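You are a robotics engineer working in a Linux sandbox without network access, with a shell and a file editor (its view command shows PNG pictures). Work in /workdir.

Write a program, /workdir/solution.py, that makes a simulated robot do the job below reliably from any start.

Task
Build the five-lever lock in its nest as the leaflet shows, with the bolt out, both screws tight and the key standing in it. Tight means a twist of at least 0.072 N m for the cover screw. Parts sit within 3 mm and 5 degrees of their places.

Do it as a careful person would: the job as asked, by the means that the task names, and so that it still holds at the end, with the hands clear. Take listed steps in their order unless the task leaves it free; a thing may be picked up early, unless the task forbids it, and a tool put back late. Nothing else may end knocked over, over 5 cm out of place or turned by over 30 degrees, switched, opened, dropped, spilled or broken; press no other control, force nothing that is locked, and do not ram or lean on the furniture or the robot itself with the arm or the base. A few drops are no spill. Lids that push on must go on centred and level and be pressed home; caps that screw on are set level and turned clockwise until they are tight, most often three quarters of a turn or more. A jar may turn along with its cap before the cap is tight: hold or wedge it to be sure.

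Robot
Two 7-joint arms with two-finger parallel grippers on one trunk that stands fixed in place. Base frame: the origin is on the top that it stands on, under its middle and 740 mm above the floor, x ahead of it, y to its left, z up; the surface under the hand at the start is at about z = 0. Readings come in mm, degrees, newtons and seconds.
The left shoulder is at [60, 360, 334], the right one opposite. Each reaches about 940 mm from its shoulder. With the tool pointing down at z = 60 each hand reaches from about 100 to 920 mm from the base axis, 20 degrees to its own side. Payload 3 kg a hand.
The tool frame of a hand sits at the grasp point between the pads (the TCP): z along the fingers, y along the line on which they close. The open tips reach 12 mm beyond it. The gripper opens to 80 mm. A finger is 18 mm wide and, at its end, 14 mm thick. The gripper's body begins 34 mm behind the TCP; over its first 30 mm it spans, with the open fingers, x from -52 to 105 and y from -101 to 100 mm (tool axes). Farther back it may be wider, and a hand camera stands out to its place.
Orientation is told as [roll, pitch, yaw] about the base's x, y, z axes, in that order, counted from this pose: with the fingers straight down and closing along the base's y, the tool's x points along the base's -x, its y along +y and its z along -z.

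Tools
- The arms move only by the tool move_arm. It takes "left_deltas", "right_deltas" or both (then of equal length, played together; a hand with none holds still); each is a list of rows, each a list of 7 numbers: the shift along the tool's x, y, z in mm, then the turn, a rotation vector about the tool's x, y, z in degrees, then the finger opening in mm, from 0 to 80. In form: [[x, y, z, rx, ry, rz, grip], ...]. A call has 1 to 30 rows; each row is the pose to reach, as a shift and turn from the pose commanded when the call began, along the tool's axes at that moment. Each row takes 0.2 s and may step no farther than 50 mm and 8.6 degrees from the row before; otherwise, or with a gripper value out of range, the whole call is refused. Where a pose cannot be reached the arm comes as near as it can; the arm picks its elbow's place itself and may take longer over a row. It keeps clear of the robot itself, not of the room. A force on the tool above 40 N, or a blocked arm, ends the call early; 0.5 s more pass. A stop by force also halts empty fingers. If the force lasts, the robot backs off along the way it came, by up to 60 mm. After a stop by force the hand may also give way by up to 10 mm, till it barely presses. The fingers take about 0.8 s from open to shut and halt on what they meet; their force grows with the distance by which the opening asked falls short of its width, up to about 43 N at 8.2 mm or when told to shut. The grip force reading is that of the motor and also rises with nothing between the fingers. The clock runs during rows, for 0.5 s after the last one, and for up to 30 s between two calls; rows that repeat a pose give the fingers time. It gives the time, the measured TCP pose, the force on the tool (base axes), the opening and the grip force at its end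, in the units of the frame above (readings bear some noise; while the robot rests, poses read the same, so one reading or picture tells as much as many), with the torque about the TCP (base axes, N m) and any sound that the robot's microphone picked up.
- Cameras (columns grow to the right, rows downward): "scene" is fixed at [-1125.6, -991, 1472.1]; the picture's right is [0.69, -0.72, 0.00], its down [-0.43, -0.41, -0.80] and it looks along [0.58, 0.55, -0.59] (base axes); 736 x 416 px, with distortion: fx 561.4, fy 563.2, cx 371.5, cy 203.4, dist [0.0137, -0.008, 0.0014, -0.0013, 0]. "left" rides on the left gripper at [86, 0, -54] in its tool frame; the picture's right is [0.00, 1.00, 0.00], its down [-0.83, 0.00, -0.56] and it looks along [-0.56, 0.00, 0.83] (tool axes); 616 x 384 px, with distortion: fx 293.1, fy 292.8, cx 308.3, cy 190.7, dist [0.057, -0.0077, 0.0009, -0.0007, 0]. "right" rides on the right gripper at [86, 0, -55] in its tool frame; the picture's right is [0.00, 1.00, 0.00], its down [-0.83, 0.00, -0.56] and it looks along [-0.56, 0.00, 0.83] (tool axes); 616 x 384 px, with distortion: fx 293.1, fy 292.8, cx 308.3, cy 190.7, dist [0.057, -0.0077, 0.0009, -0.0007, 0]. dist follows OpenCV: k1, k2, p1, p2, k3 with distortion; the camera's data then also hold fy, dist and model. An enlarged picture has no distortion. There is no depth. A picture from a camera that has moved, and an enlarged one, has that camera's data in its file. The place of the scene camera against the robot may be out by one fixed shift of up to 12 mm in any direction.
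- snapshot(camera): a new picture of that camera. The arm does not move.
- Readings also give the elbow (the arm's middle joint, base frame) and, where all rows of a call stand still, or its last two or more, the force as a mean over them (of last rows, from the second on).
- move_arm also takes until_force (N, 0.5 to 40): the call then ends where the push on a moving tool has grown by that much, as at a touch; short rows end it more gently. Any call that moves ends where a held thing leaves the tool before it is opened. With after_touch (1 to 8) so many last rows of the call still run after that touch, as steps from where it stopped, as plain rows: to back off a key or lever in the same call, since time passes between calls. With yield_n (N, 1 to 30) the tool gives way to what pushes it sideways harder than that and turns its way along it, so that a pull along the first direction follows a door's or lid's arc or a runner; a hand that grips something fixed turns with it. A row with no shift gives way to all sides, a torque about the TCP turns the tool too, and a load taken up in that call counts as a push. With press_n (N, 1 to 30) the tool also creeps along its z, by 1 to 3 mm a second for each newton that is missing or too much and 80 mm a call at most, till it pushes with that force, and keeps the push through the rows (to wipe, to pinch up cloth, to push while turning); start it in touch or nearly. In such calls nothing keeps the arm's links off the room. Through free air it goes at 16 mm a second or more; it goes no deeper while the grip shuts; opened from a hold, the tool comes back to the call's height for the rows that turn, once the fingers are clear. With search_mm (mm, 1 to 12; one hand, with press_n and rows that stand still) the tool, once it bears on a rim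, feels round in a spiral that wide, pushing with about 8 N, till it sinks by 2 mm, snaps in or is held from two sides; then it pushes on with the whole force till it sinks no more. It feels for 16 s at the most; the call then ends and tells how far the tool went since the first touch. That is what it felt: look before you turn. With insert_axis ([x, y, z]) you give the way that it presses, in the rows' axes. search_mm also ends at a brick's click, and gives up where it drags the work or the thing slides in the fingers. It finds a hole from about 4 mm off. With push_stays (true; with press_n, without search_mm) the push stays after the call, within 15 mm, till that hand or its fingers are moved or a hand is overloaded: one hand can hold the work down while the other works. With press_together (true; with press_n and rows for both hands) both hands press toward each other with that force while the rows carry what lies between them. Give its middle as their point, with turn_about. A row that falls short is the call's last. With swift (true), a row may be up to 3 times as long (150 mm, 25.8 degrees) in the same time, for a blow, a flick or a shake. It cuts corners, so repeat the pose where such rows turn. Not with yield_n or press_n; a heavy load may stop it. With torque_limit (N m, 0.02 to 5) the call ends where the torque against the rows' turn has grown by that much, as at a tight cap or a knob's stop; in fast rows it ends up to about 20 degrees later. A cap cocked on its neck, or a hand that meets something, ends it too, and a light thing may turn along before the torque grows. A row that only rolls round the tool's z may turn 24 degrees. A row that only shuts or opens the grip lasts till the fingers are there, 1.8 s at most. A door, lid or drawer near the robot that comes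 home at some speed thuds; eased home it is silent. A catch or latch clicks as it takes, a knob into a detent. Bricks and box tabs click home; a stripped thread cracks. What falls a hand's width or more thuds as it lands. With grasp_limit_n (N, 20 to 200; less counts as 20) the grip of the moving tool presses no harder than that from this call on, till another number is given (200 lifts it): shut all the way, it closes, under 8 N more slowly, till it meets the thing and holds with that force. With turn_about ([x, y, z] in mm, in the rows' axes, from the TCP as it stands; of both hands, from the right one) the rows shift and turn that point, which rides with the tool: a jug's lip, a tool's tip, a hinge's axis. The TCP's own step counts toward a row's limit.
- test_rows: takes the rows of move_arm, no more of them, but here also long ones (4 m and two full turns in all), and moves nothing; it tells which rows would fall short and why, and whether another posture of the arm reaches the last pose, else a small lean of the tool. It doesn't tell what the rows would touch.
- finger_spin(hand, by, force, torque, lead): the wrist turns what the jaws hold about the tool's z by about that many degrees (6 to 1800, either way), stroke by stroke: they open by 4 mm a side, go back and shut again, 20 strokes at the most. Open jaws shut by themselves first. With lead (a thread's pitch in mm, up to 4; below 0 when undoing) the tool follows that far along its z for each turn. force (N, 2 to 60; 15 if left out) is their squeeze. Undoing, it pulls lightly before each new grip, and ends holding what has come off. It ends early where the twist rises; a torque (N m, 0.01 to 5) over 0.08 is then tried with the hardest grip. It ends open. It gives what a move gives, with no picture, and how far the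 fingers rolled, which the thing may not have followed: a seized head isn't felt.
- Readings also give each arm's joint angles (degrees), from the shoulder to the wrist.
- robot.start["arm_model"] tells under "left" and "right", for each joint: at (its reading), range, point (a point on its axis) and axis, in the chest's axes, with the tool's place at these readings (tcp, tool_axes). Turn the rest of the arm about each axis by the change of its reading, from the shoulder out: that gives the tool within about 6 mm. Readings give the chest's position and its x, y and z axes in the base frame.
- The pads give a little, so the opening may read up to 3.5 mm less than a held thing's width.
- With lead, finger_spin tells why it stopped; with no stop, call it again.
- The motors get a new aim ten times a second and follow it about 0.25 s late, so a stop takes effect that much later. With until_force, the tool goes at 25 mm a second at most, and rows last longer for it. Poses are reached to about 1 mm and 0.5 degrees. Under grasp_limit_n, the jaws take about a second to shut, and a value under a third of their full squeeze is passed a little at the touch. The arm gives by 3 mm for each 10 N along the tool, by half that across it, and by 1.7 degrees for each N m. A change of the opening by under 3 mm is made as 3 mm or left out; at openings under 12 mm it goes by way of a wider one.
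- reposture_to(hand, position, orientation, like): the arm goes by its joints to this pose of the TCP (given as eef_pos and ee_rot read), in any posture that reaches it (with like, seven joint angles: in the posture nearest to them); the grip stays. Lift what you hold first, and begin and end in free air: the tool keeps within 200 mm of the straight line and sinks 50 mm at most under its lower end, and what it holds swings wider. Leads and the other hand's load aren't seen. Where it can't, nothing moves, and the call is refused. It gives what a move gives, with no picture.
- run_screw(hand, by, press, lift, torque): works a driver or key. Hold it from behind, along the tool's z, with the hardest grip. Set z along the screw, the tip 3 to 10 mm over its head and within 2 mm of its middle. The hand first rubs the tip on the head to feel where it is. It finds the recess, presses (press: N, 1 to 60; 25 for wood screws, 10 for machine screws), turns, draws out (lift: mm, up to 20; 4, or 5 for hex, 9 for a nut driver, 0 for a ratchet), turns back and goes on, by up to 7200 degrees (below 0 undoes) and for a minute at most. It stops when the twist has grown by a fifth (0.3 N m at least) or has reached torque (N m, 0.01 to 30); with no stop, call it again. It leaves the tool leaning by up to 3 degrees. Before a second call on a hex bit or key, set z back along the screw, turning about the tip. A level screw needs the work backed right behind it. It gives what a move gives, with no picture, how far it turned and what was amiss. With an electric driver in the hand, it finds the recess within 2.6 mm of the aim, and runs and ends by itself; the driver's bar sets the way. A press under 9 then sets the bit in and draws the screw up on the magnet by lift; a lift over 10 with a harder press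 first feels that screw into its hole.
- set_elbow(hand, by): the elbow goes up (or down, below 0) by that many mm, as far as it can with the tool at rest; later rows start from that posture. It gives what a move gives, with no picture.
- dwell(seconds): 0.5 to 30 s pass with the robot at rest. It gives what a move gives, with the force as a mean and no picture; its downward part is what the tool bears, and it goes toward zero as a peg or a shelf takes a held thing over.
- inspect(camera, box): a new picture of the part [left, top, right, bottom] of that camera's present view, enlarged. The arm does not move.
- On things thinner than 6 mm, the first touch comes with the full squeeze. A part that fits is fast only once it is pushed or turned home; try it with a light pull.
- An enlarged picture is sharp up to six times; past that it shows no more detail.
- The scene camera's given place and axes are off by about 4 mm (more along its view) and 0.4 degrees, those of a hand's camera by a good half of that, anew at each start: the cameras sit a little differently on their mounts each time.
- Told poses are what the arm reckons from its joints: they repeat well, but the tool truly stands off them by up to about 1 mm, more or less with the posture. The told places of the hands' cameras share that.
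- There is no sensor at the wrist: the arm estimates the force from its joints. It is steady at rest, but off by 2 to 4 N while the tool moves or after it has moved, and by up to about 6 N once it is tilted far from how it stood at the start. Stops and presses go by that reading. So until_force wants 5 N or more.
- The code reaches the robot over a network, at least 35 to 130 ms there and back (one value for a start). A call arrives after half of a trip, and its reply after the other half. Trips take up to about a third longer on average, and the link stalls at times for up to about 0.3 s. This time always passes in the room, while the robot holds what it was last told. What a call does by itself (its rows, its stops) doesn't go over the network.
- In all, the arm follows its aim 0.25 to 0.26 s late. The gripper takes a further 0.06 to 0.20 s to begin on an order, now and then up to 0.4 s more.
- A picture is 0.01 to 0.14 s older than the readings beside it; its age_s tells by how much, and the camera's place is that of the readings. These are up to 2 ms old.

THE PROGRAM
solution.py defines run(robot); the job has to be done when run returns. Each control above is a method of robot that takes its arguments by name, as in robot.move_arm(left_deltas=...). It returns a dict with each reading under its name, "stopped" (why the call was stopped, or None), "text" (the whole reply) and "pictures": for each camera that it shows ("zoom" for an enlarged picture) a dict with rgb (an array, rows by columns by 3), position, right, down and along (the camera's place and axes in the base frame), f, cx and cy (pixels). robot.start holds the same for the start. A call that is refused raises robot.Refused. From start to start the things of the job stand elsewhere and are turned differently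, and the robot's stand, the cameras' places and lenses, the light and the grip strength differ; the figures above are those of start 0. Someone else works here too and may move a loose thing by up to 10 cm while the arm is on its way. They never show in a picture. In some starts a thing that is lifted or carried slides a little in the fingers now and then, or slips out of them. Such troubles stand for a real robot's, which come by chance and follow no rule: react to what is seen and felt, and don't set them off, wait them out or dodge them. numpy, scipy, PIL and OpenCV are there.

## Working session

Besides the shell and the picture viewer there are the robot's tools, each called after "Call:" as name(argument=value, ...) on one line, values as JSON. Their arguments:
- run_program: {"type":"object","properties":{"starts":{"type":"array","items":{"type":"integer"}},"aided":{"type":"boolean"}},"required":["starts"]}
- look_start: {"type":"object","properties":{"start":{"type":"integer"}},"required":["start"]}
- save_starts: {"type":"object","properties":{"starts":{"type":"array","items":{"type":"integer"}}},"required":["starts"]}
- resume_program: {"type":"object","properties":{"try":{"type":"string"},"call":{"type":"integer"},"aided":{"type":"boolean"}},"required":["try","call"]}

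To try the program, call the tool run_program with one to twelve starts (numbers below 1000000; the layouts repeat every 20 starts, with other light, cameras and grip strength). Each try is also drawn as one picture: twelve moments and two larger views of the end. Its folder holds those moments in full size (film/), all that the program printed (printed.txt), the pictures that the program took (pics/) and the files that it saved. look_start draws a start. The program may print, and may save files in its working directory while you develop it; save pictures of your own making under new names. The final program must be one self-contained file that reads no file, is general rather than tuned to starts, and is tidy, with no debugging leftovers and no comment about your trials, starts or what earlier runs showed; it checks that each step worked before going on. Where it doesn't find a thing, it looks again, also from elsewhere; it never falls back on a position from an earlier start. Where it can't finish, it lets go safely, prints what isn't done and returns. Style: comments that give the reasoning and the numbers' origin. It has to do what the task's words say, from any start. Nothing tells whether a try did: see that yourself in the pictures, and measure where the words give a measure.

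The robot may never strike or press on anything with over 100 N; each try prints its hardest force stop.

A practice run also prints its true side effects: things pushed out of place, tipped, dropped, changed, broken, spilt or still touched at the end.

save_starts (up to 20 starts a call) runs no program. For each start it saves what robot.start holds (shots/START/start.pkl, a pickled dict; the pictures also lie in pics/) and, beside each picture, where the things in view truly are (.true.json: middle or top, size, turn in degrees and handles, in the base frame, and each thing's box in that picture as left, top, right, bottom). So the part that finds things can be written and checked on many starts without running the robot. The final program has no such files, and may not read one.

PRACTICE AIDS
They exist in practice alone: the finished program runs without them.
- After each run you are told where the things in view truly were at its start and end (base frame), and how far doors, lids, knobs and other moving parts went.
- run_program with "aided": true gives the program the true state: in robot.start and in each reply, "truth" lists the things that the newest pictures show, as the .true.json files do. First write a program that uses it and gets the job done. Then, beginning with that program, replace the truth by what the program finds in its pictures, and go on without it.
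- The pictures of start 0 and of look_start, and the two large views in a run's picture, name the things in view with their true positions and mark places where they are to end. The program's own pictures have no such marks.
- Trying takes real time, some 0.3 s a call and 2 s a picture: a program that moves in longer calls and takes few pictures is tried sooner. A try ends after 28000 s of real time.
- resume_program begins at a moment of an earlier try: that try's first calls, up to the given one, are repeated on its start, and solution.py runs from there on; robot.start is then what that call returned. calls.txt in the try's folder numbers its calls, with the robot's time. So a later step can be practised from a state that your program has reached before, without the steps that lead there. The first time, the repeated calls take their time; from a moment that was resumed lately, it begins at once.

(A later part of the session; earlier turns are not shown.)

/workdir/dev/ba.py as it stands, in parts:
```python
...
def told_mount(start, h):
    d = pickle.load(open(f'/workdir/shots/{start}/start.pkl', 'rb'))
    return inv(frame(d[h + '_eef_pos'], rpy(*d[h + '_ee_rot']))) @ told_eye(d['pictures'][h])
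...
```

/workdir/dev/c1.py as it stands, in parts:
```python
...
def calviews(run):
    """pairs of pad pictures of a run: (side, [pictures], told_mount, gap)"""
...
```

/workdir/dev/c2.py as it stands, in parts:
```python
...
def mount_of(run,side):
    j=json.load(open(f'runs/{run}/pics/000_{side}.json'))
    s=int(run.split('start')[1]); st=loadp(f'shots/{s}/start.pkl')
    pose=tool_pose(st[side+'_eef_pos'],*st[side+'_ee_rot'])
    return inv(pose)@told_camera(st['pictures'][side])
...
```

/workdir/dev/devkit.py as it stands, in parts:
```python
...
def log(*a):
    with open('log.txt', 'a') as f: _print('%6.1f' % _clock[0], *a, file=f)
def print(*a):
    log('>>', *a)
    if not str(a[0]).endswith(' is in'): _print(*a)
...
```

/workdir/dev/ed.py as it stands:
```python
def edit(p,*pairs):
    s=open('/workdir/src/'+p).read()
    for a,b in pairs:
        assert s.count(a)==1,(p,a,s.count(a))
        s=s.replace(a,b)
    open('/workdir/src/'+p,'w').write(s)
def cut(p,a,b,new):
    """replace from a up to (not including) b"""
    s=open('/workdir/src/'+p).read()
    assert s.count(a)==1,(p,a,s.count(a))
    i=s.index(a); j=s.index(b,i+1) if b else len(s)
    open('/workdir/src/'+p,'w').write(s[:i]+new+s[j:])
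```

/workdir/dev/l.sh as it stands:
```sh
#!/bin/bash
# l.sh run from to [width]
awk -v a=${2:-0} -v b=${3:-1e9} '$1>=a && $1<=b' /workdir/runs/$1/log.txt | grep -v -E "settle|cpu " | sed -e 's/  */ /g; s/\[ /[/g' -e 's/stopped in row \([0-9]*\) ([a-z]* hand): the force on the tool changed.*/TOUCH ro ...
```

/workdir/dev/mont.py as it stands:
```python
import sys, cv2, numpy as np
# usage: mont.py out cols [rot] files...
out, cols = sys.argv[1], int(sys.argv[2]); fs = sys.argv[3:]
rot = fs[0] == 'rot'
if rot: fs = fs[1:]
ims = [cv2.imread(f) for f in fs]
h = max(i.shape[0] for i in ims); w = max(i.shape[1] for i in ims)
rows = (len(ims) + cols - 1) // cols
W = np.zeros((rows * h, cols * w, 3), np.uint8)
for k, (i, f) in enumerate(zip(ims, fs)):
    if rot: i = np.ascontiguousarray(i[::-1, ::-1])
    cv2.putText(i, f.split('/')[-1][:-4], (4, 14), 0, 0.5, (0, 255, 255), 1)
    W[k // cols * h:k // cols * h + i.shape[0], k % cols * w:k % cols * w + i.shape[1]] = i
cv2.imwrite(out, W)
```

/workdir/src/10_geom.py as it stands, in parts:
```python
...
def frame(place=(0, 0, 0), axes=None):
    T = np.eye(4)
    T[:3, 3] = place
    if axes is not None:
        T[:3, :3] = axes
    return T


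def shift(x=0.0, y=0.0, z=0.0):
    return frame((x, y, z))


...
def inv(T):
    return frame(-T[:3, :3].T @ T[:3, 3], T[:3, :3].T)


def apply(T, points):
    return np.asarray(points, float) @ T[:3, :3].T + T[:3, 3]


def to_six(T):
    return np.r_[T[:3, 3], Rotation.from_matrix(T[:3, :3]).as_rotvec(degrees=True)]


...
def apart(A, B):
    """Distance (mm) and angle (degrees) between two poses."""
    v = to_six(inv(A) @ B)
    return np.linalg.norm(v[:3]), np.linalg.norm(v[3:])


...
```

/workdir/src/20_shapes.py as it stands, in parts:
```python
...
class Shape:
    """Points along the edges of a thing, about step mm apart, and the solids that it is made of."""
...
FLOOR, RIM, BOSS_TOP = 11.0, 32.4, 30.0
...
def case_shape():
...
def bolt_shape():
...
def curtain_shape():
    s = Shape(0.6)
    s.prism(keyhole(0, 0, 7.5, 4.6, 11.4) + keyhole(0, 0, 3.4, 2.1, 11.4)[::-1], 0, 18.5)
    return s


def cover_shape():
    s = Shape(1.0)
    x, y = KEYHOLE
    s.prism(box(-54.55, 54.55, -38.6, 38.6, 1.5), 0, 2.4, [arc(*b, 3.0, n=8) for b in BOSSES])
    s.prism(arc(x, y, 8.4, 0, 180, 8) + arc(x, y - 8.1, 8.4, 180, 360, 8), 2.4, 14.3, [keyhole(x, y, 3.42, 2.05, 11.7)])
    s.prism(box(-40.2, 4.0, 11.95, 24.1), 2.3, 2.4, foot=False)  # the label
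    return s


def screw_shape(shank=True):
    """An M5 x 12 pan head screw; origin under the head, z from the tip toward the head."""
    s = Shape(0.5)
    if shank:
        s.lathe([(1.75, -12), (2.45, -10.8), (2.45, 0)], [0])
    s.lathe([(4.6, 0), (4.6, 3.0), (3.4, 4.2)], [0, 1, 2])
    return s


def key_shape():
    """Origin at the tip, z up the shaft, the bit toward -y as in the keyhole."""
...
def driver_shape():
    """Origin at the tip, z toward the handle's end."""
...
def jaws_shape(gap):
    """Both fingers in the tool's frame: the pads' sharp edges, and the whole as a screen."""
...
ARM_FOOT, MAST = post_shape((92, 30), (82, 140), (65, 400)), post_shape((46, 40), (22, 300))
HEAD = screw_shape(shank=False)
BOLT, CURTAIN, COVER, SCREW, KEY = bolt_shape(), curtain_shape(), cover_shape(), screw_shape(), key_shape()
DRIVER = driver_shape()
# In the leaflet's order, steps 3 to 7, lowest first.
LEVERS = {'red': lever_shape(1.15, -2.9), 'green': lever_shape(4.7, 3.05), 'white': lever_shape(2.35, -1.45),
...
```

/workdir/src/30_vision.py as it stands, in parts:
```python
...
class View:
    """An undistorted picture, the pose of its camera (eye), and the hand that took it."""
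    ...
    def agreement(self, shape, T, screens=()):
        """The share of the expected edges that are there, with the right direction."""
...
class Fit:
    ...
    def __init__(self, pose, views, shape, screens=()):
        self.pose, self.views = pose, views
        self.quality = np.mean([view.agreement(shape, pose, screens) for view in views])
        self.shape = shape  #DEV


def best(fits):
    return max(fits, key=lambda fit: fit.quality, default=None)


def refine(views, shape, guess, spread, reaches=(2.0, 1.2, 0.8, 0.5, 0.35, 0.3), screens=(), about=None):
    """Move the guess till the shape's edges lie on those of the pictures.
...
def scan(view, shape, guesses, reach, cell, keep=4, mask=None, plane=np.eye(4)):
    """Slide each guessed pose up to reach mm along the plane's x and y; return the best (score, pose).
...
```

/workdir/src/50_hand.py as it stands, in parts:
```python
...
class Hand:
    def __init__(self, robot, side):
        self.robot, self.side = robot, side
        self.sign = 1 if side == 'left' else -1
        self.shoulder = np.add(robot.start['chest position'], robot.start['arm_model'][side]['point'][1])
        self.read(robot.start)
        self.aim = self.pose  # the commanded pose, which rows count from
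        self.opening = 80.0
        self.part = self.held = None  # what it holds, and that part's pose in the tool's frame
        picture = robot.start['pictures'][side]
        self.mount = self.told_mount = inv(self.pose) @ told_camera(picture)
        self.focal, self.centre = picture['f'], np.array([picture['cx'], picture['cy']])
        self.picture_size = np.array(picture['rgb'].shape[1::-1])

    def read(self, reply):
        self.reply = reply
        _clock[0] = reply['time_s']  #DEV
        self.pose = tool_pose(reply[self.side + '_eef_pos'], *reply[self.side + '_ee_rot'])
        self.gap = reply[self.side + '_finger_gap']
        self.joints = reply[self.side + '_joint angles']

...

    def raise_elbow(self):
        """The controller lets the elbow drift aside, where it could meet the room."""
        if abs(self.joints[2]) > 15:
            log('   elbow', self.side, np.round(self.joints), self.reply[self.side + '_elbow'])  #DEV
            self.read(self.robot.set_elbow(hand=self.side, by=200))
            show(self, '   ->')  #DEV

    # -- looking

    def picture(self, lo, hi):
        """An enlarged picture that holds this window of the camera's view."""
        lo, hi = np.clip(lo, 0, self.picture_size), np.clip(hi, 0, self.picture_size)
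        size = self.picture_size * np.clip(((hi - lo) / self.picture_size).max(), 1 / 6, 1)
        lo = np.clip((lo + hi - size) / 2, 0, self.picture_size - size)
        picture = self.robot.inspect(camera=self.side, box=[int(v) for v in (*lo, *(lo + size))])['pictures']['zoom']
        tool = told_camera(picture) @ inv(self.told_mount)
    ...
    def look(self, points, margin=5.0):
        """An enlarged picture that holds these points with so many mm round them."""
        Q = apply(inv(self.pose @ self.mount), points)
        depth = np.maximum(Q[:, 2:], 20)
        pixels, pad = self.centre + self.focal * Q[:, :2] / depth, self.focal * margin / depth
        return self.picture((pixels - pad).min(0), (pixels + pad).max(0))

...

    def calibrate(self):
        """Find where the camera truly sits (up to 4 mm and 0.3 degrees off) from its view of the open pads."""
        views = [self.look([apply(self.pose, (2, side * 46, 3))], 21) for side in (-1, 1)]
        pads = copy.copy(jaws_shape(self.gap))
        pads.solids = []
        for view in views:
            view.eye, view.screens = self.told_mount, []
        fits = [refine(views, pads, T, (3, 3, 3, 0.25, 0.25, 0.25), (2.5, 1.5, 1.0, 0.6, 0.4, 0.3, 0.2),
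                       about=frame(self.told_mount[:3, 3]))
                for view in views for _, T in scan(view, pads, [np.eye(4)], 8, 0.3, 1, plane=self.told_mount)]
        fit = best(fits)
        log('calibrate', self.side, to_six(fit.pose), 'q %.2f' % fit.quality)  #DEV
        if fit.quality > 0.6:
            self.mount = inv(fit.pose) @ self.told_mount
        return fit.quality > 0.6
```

View /tmp/m.png

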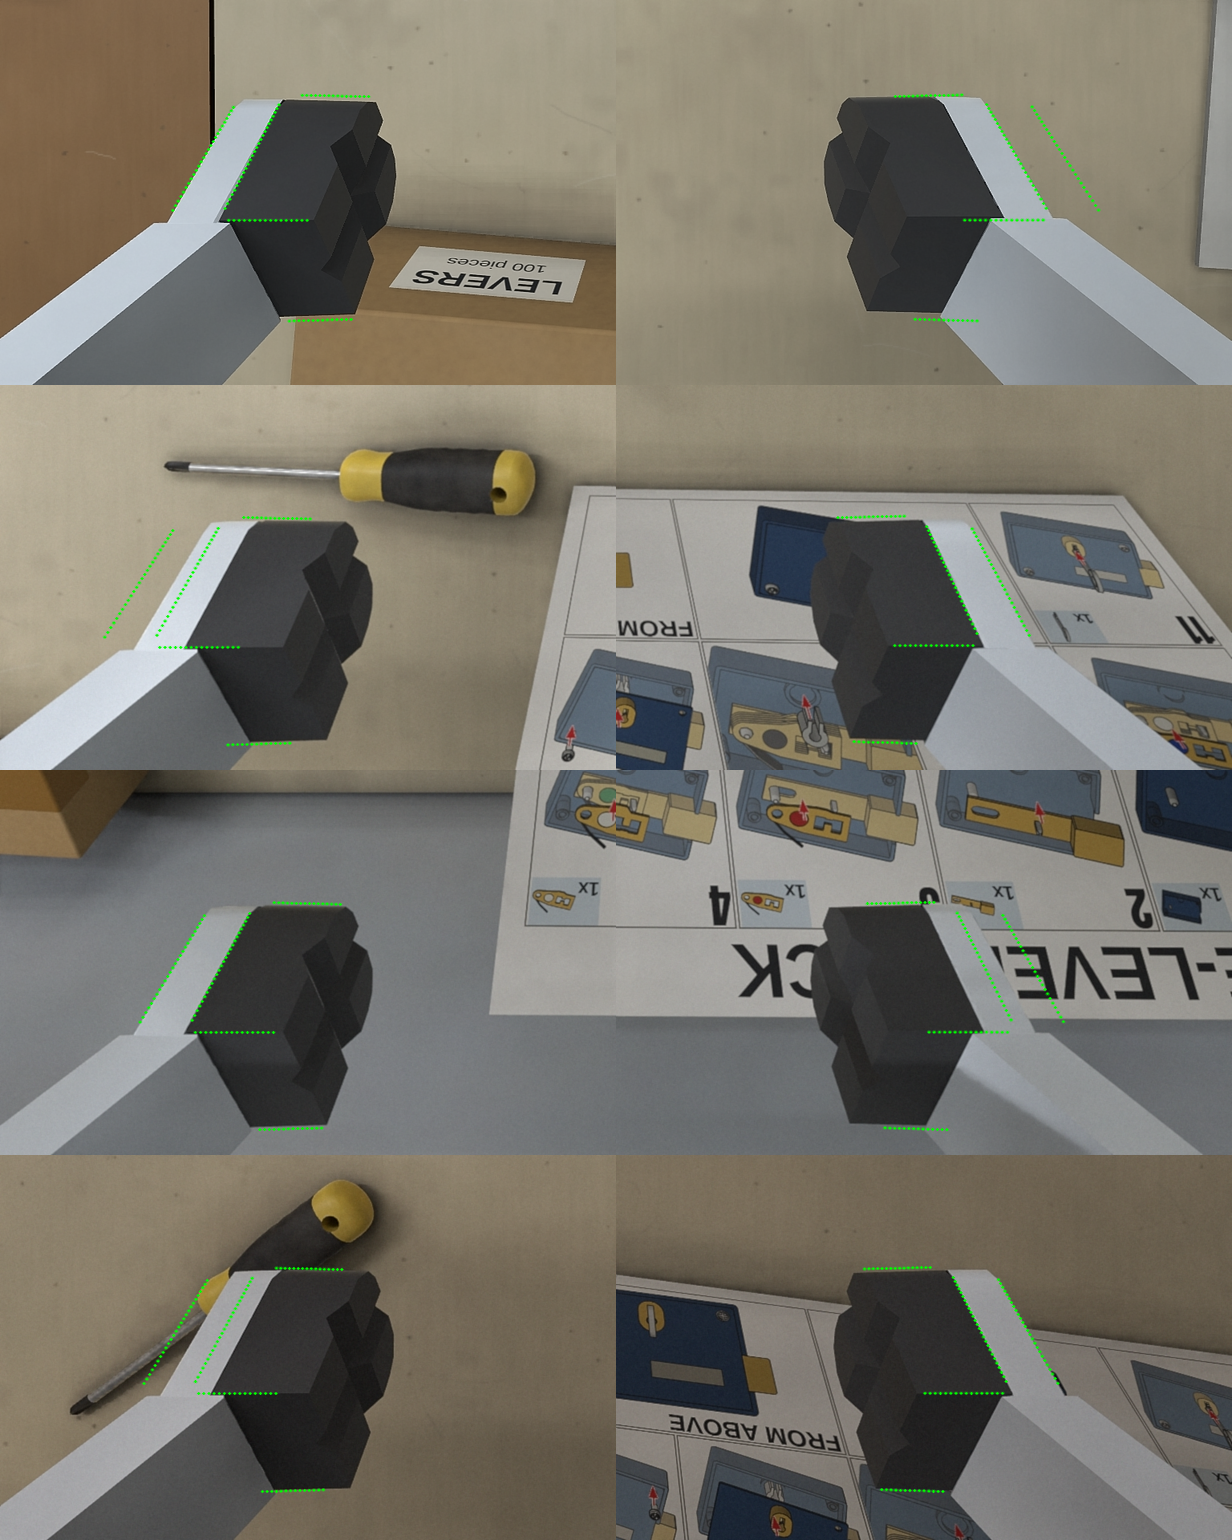

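```bash
cd /workdir; python3 dev/mont.py /tmp/m.png 2 runs/040_start5/02{1_case,3_red_lever_placed,5_red_lever}.jpg runs/040_start2/{065_case,082_case,089_round_screw_1}.jpg; dev/l.sh 040_start5 85 113 | cut -c1-200; grep -n -E "^(5[0-9]|6[0-9]|7[0-9]|8[0-9]|9[0-9]) " runs/040_start5/calls.txt | tail -22 | cut -c1-100
```

```text
 89.2 018_red_lever q 0.95 [332.23 192.06 13.43 0.27 0.1 1.92] score 0.72
 90.5 019_red_lever_stereo q 0.96 [332.19 192.09 13.62 0.14 0.12 1.92] flat
 95.7 grip short 0.4 off [0.04 -0.15 -0.46] left [284.1 190.3 27.1] miss [0.13 -0.15 -0.06] F [-0.3, 0.3, -0.2] gap 22.8 28.9 q [37 12 0 163 31 24 8] []
 102.9 020_red_lever_held q 0.98 [318.88 -35.8 37.84 -0.27 0.32 -88.01] change [-0.35 0.03 0.02 0.4 0.49 -0.56] slid q 0.98 [-0.36 0.05 1.17 0.25 -0.24 -0.42]
 102.9 021_case q 0.83 [303.77 -1.76 1. -0.05 -0.07 -90.12] change [-1.12 -1.06 -0.01 -0.09 0.03 -0.03]
 110.0 seat lowered off [-0.36 -0.19 0.72] None
 112.5 022_case q 0.82 [303.59 -1.82 1.06 -0.09 -0.01 -90.15] change [0.06 -0.18 0.06 -0.06 0.01 -0.03]
 112.5 023_red_lever_placed q 0.35 [315.39 -35.76 15.13 0.53 -0.84 -89.58] off [-0.08 -0.12 0.04 0.92 -0.14 -0.93]
 112.5 >> the red lever does not look seated
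75:75 95.7 s move_arm
76:76 96.8 s move_arm
77:77 101.7 s move_arm
78:78 102.9 s move_arm
79:79 103.0 s inspect
80:80 103.6 s inspect
81:81 104.7 s move_arm
82:82 105.7 s move_arm
83:83 106.5 s move_arm
84:84 107.4 s move_arm
85:85 110.0 s move_arm
86:86 111.3 s move_arm
87:87 112.5 s move_arm
88:88 112.7 s inspect
89:89 113.4 s test_rows
90:90 117.3 s move_arm
91:91 117.5 s inspect
92:92 118.2 s inspect
93:93 120.0 s move_arm
94:94 120.1 s inspect
95:95 154.1 s move_arm
96:96 155.2 s set_elbow
```

View /tmp/m.png

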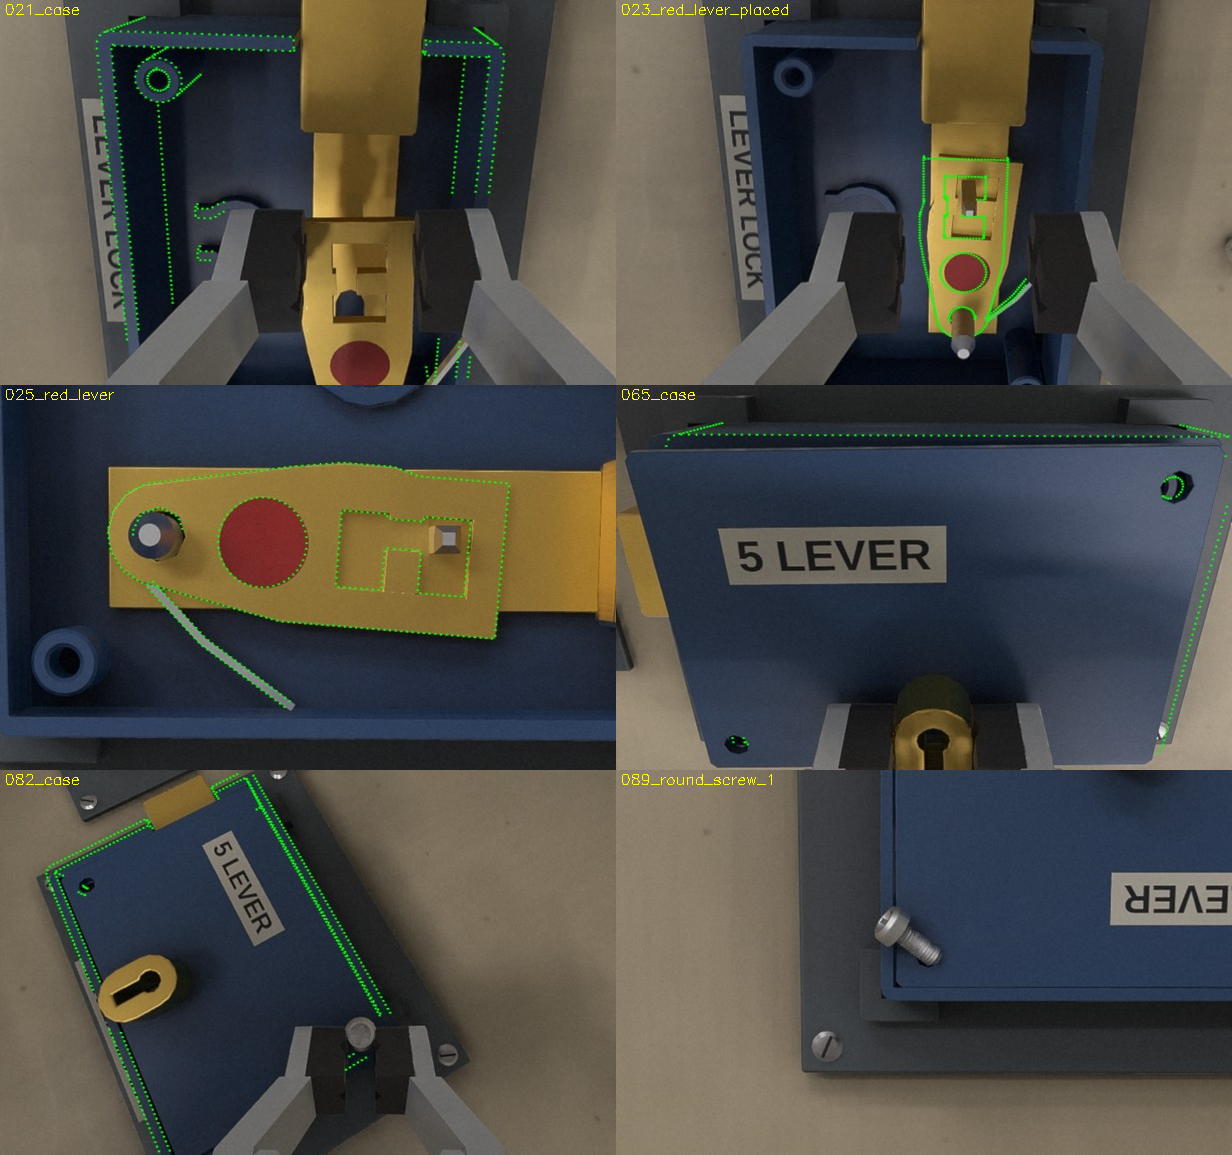

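```bash
cd /workdir; cp -r src dev/src_v1; cat > /tmp/e.py <<'E'
exec(open('dev/ed.py').read())
# ---- shapes
edit('20_shapes.py',
("""def cover_shape():
    s = Shape(1.0)
    x, y""","""def cover_shape(s):
    \"\"\"Add the cover to the shape s.\"\"\"
    x, y"""),
("""def screw_shape(shank=True):""","""def shut_case_shape():
    s = case_shape()
    s.pose = shift(z=BOSS_TOP)
    return cover_shape(s)


def screw_shape(shank=True):"""),
("""HEAD = screw_shape(shank=False)
BOLT, CURTAIN, COVER, SCREW, KEY = bolt_shape(), curtain_shape(), cover_shape(), screw_shape(), key_shape()
DRIVER = driver_shape()
""","""BOLT, CURTAIN, COVER, SHUT_CASE = bolt_shape(), curtain_shape(), cover_shape(Shape(1.0)), shut_case_shape()
SCREW, HEAD, KEY, DRIVER = screw_shape(), screw_shape(shank=False), key_shape(), driver_shape()
"""))
# ---- vision
edit('30_vision.py',
("""        self.quality = np.mean([view.agreement(shape, pose, screens) for view in views])
""","""        self.quality = np.mean([view.agreement(shape, pose, screens) for view in views])
        # Hidden edges count against a fit here, or one that is sunk into a screen would win.
        self.merit = self.quality + np.mean([view.agreement(shape, pose) for view in views])
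"""),
("key=lambda fit: fit.quality, default=None","key=lambda fit: fit.merit, default=None"))
# ---- hand
edit('50_hand.py',
("""        self.opening = 80.0
""","""        self.opening = 80.0
        self.elbow_set_at = np.eye(4)
"""))
cut('50_hand.py',"    def raise_elbow(self):","    # -- looking",'''    def raise_elbow(self):
        """The controller lets the elbow drift aside, where it could meet the room; joint 3 tells how far."""
        if abs(self.joints[2]) > (35 if self.part else 22) and apart(self.pose, self.elbow_set_at)[0] > 50:
            before = np.round(self.joints)  #DEV
            self.read(self.robot.set_elbow(hand=self.side, by=200))
            self.elbow_set_at = self.pose
            log('   elbow', self.side, before, np.round(self.joints), self.reply[self.side + '_elbow'])  #DEV

''')
cut('50_hand.py',"    def calibrate(self):",None,'''    def calibrate(self):
        """Find where the camera truly sits (some 5 mm and 0.3 degrees off at most) from its view of the open pads."""
        views = [self.look([apply(self.pose, (2, side * 46, 3))], 23) for side in (-1, 1)]
        pads = copy.copy(jaws_shape(self.gap))
        pads.solids = []
        for view in views:
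            view.eye, view.screens = self.told_mount, []

        def fitted(views, T):
            return refine(views, pads, T, (3, 3, 3, 0.25, 0.25, 0.25), (2.5, 1.5, 1.0, 0.6, 0.4, 0.3, 0.2),
                          about=frame(self.told_mount[:3, 3]))

        # One pad first: with the distance wrong, a fit to both would cling to one of them.
        guesses = [shift(*(depth * self.told_mount[:3, 2])) for depth in (0, -4, 4)]
        fit = best(fitted(views, fitted([view], T).pose)
                   for view in views for _, T in scan(view, pads, guesses, 9, 0.3, 2, plane=self.told_mount))
        log('calibrate', self.side, to_six(fit.pose), 'q %.2f' % fit.quality)  #DEV
        if fit.quality > 0.8:
            self.mount = inv(fit.pose) @ self.told_mount
        return fit.quality > 0.8
''')
E
python3 /tmp/e.py; cat > dev/c3.py <<'E'
exec(open('dev/c2.py').read().split("ims=[]")[0])
for run in ['039_start4','040_start0','040_start1','040_start2','040_start5']:
    P=[p for p in calviews(run) if abs(p['cx']-308)>300]
    for a,b in zip(P[::2],P[1::2]):
        side='left' if a['position'][1]>0 else 'right'
        h=Hand.__new__(Hand); h.side=side; h.told_mount=mount_of(run,side); h.gap=80.; h.pose=np.eye(4)
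        it=iter([View(p,h.told_mount,h,np.eye(4)) for p in (a,b)]); h.look=lambda *a: next(it)
        t=time.time(); h.calibrate(); print('   %.1fs'%(time.time()-t), end='')
E
python3 dev/c3.py; cat dev/fake.py dev/hand_over.py | head -60
```

```text
calibrate left [-1.88 -0.28 -0.75 -0.28  0.09  0.11] q 1.00
   0.3scalibrate right [ 0.57 -1.87 -0.91 -0.1   0.04  0.12] q 1.00
   0.2scalibrate left [-0.14  0.23 -1.51  0.01 -0.04 -0.04] q 0.98
   0.3scalibrate right [-1.73 -0.76  3.47  0.21  0.04 -0.06] q 1.00
   0.3scalibrate left [-4.29 -3.12  0.23  0.11  0.08  0.02] q 1.00
   0.2scalibrate left [-4.29 -3.12  0.23  0.11  0.03  0.04] q 0.92
   0.4scalibrate right [ 1.37 -0.61 -0.88 -0.06  0.15  0.1 ] q 0.98
   0.4scalibrate left [-2.18 -0.57  1.3  -0.07  0.01  0.05] q 1.00
   0.4scalibrate right [ 1.43  0.95 -0.65  0.08  0.26 -0.03] q 1.00
   0.4scalibrate left [-1.31  0.92 -0.47  0.07  0.16 -0.03] q 1.00
   0.4scalibrate right [ 4.13 -0.19 -2.91 -0.04 -0.01  0.07] q 0.99
   0.3scalibrate right [ 4.14 -0.18 -2.93 -0.03 -0.04  0.12] q 0.96
   0.2sexec(open('/workdir/dev/lib.py').read())
class Fake:
    Refused=KeyError
    def __init__(s,n): s.start=loadp(f'/workdir/shots/{n}/start.pkl')
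def job_of(n):
    job=Job(Fake(n)); job.done=[]; job.failures=collections.Counter(); screws=list(job.screws)
    for t in truth_of(n):
        c,a,name=np.array(t['centre'],float),t['yaw'],t['name']
        T=frame((c[0],c[1],0))@turn(rz=a)
        if name=='lock case':
            job.case.pose=job.nest.pose=T; job.rack.pose=shift(3,255)@T; job.block.pose=shift(-40,-345)@T
        elif name=='deadbolt': job.bolt.pose=T
        elif name.endswith('dot lever'): next(l for l in job.levers if l.colour==name.split('-')[0]).pose=T@shift(22.5,-5.5,12)
        elif 'curtain' in name: job.curtain.pose=T@shift(0,1.95)
        elif name=='lock cover': job.cover.pose=T
        elif name=='lever key': job.key.pose=T@shift(0,0,3)
        elif name=='cover screw' and screws:
            s=screws.pop(0); s.pose=frame((c[0],c[1],c[2]-4))@turn(rz=a+180)@shift(3.5)@s.rests[0]
        elif name=='leaflet': job.leaflet.pose=T@turn(rz=90)
        elif name=='stock carton': job.carton.pose=T
        elif 'screwdriver' in name: job.driver.pose=T@turn(rz=180)@shift(-102)@job.driver.rests[0]
    return job

def head_shape():
    s = Shape(0.5); s.lathe([(4.6, 0), (4.6, 3.0), (3.4, 4.2)], [0, 1, 2]); return s
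HEAD = head_shape()
def get_driver(robot, R, L):
    D = shift(577, -107, 6) @ turn(rz=90) @ turn(ry=87)
    L.move(tool_pose((350, 330, 380)))
    def side(D, s=140):
        p = apply(D, (0, 0, s)); z = D[:3, 2]
        return frame(p) @ tool_pose((0, 0, 0), pitch=-3, yaw=math.degrees(math.atan2(z[1], z[0]))) @ shift(z=-3.3)
    R.move(raised(R.aim, 60), opening=60)
    R.move(tool_pose((450, 0, 140), yaw=45))
    over(R, raised(side(D), 70), z=130)
    D = spot(R, DRIVER, D, 8, (-3, 0, 3), name='driver', spread=(3, 3, 1, .5, .5, 5))
    R.settle(raised(side(D), 25), within=0.6); R.settle(side(D), within=0.6)
    R.grip(0, grasp_limit_n=200); show(R, 'grip')
    held = inv(R.pose) @ D
    R.move(raised(R.aim, 120))
    held = in_hand(R, DRIVER, held, 'lifted', (1, 1, 1, .1, 2, 2))
    TR = tool_pose((350, 40, 240), pitch=-70, yaw=90)
    R.move(tool_pose((400, 0, 200), yaw=90), TR); R.settle(TR, within=1)
    D = R.pose @ held
    def rear(D, s=171):
        z = -D[:3, 2]; y = np.cross(z, (0, 1, 0)); y /= np.linalg.norm(y)
        return frame(apply(D, (0, 0, s)), np.c_[np.cross(y, z), y, z]) @ shift(z=-3.3)
    L.move(rear(D) @ shift(z=-70), opening=60)
    view = L.look(apply(D, DRIVER.points), 8)
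    view.screens.append((jaws_shape(R.gap), R.pose))
    f = refine([view], DRIVER, D, (2, 2, 2, 1, 1, 1), (4, 3, 2, 1.2, .8, .5), about=frame(apply(D, (0, 0, 142)))); keep(view, 'seen', [(DRIVER, f.pose)])
    print('seen', to_six(inv(D) @ f.pose), f.quality); D = f.pose
    L.settle(rear(D) @ shift(z=-45), within=0.7); L.settle(rear(D), within=0.5); show(L, 'at')
    L.grip(0, grasp_limit_n=200); show(L, 'grip')
    hl = inv(L.pose) @ D
    R.grip(60); R.move(R.aim @ shift(z=-70)); show(L, 'released')
    hl = in_hand(L, DRIVER, hl, 'axial', (1, 1, 1, 2, 2, .1)); print('tip in left', hl[:3, 3], hl[:3, 2])
    R.move(tool_pose((380, -200, 300), yaw=45), tool_pose((400, -300, 300)))
    return hl
def truth(robot, h, name):
```

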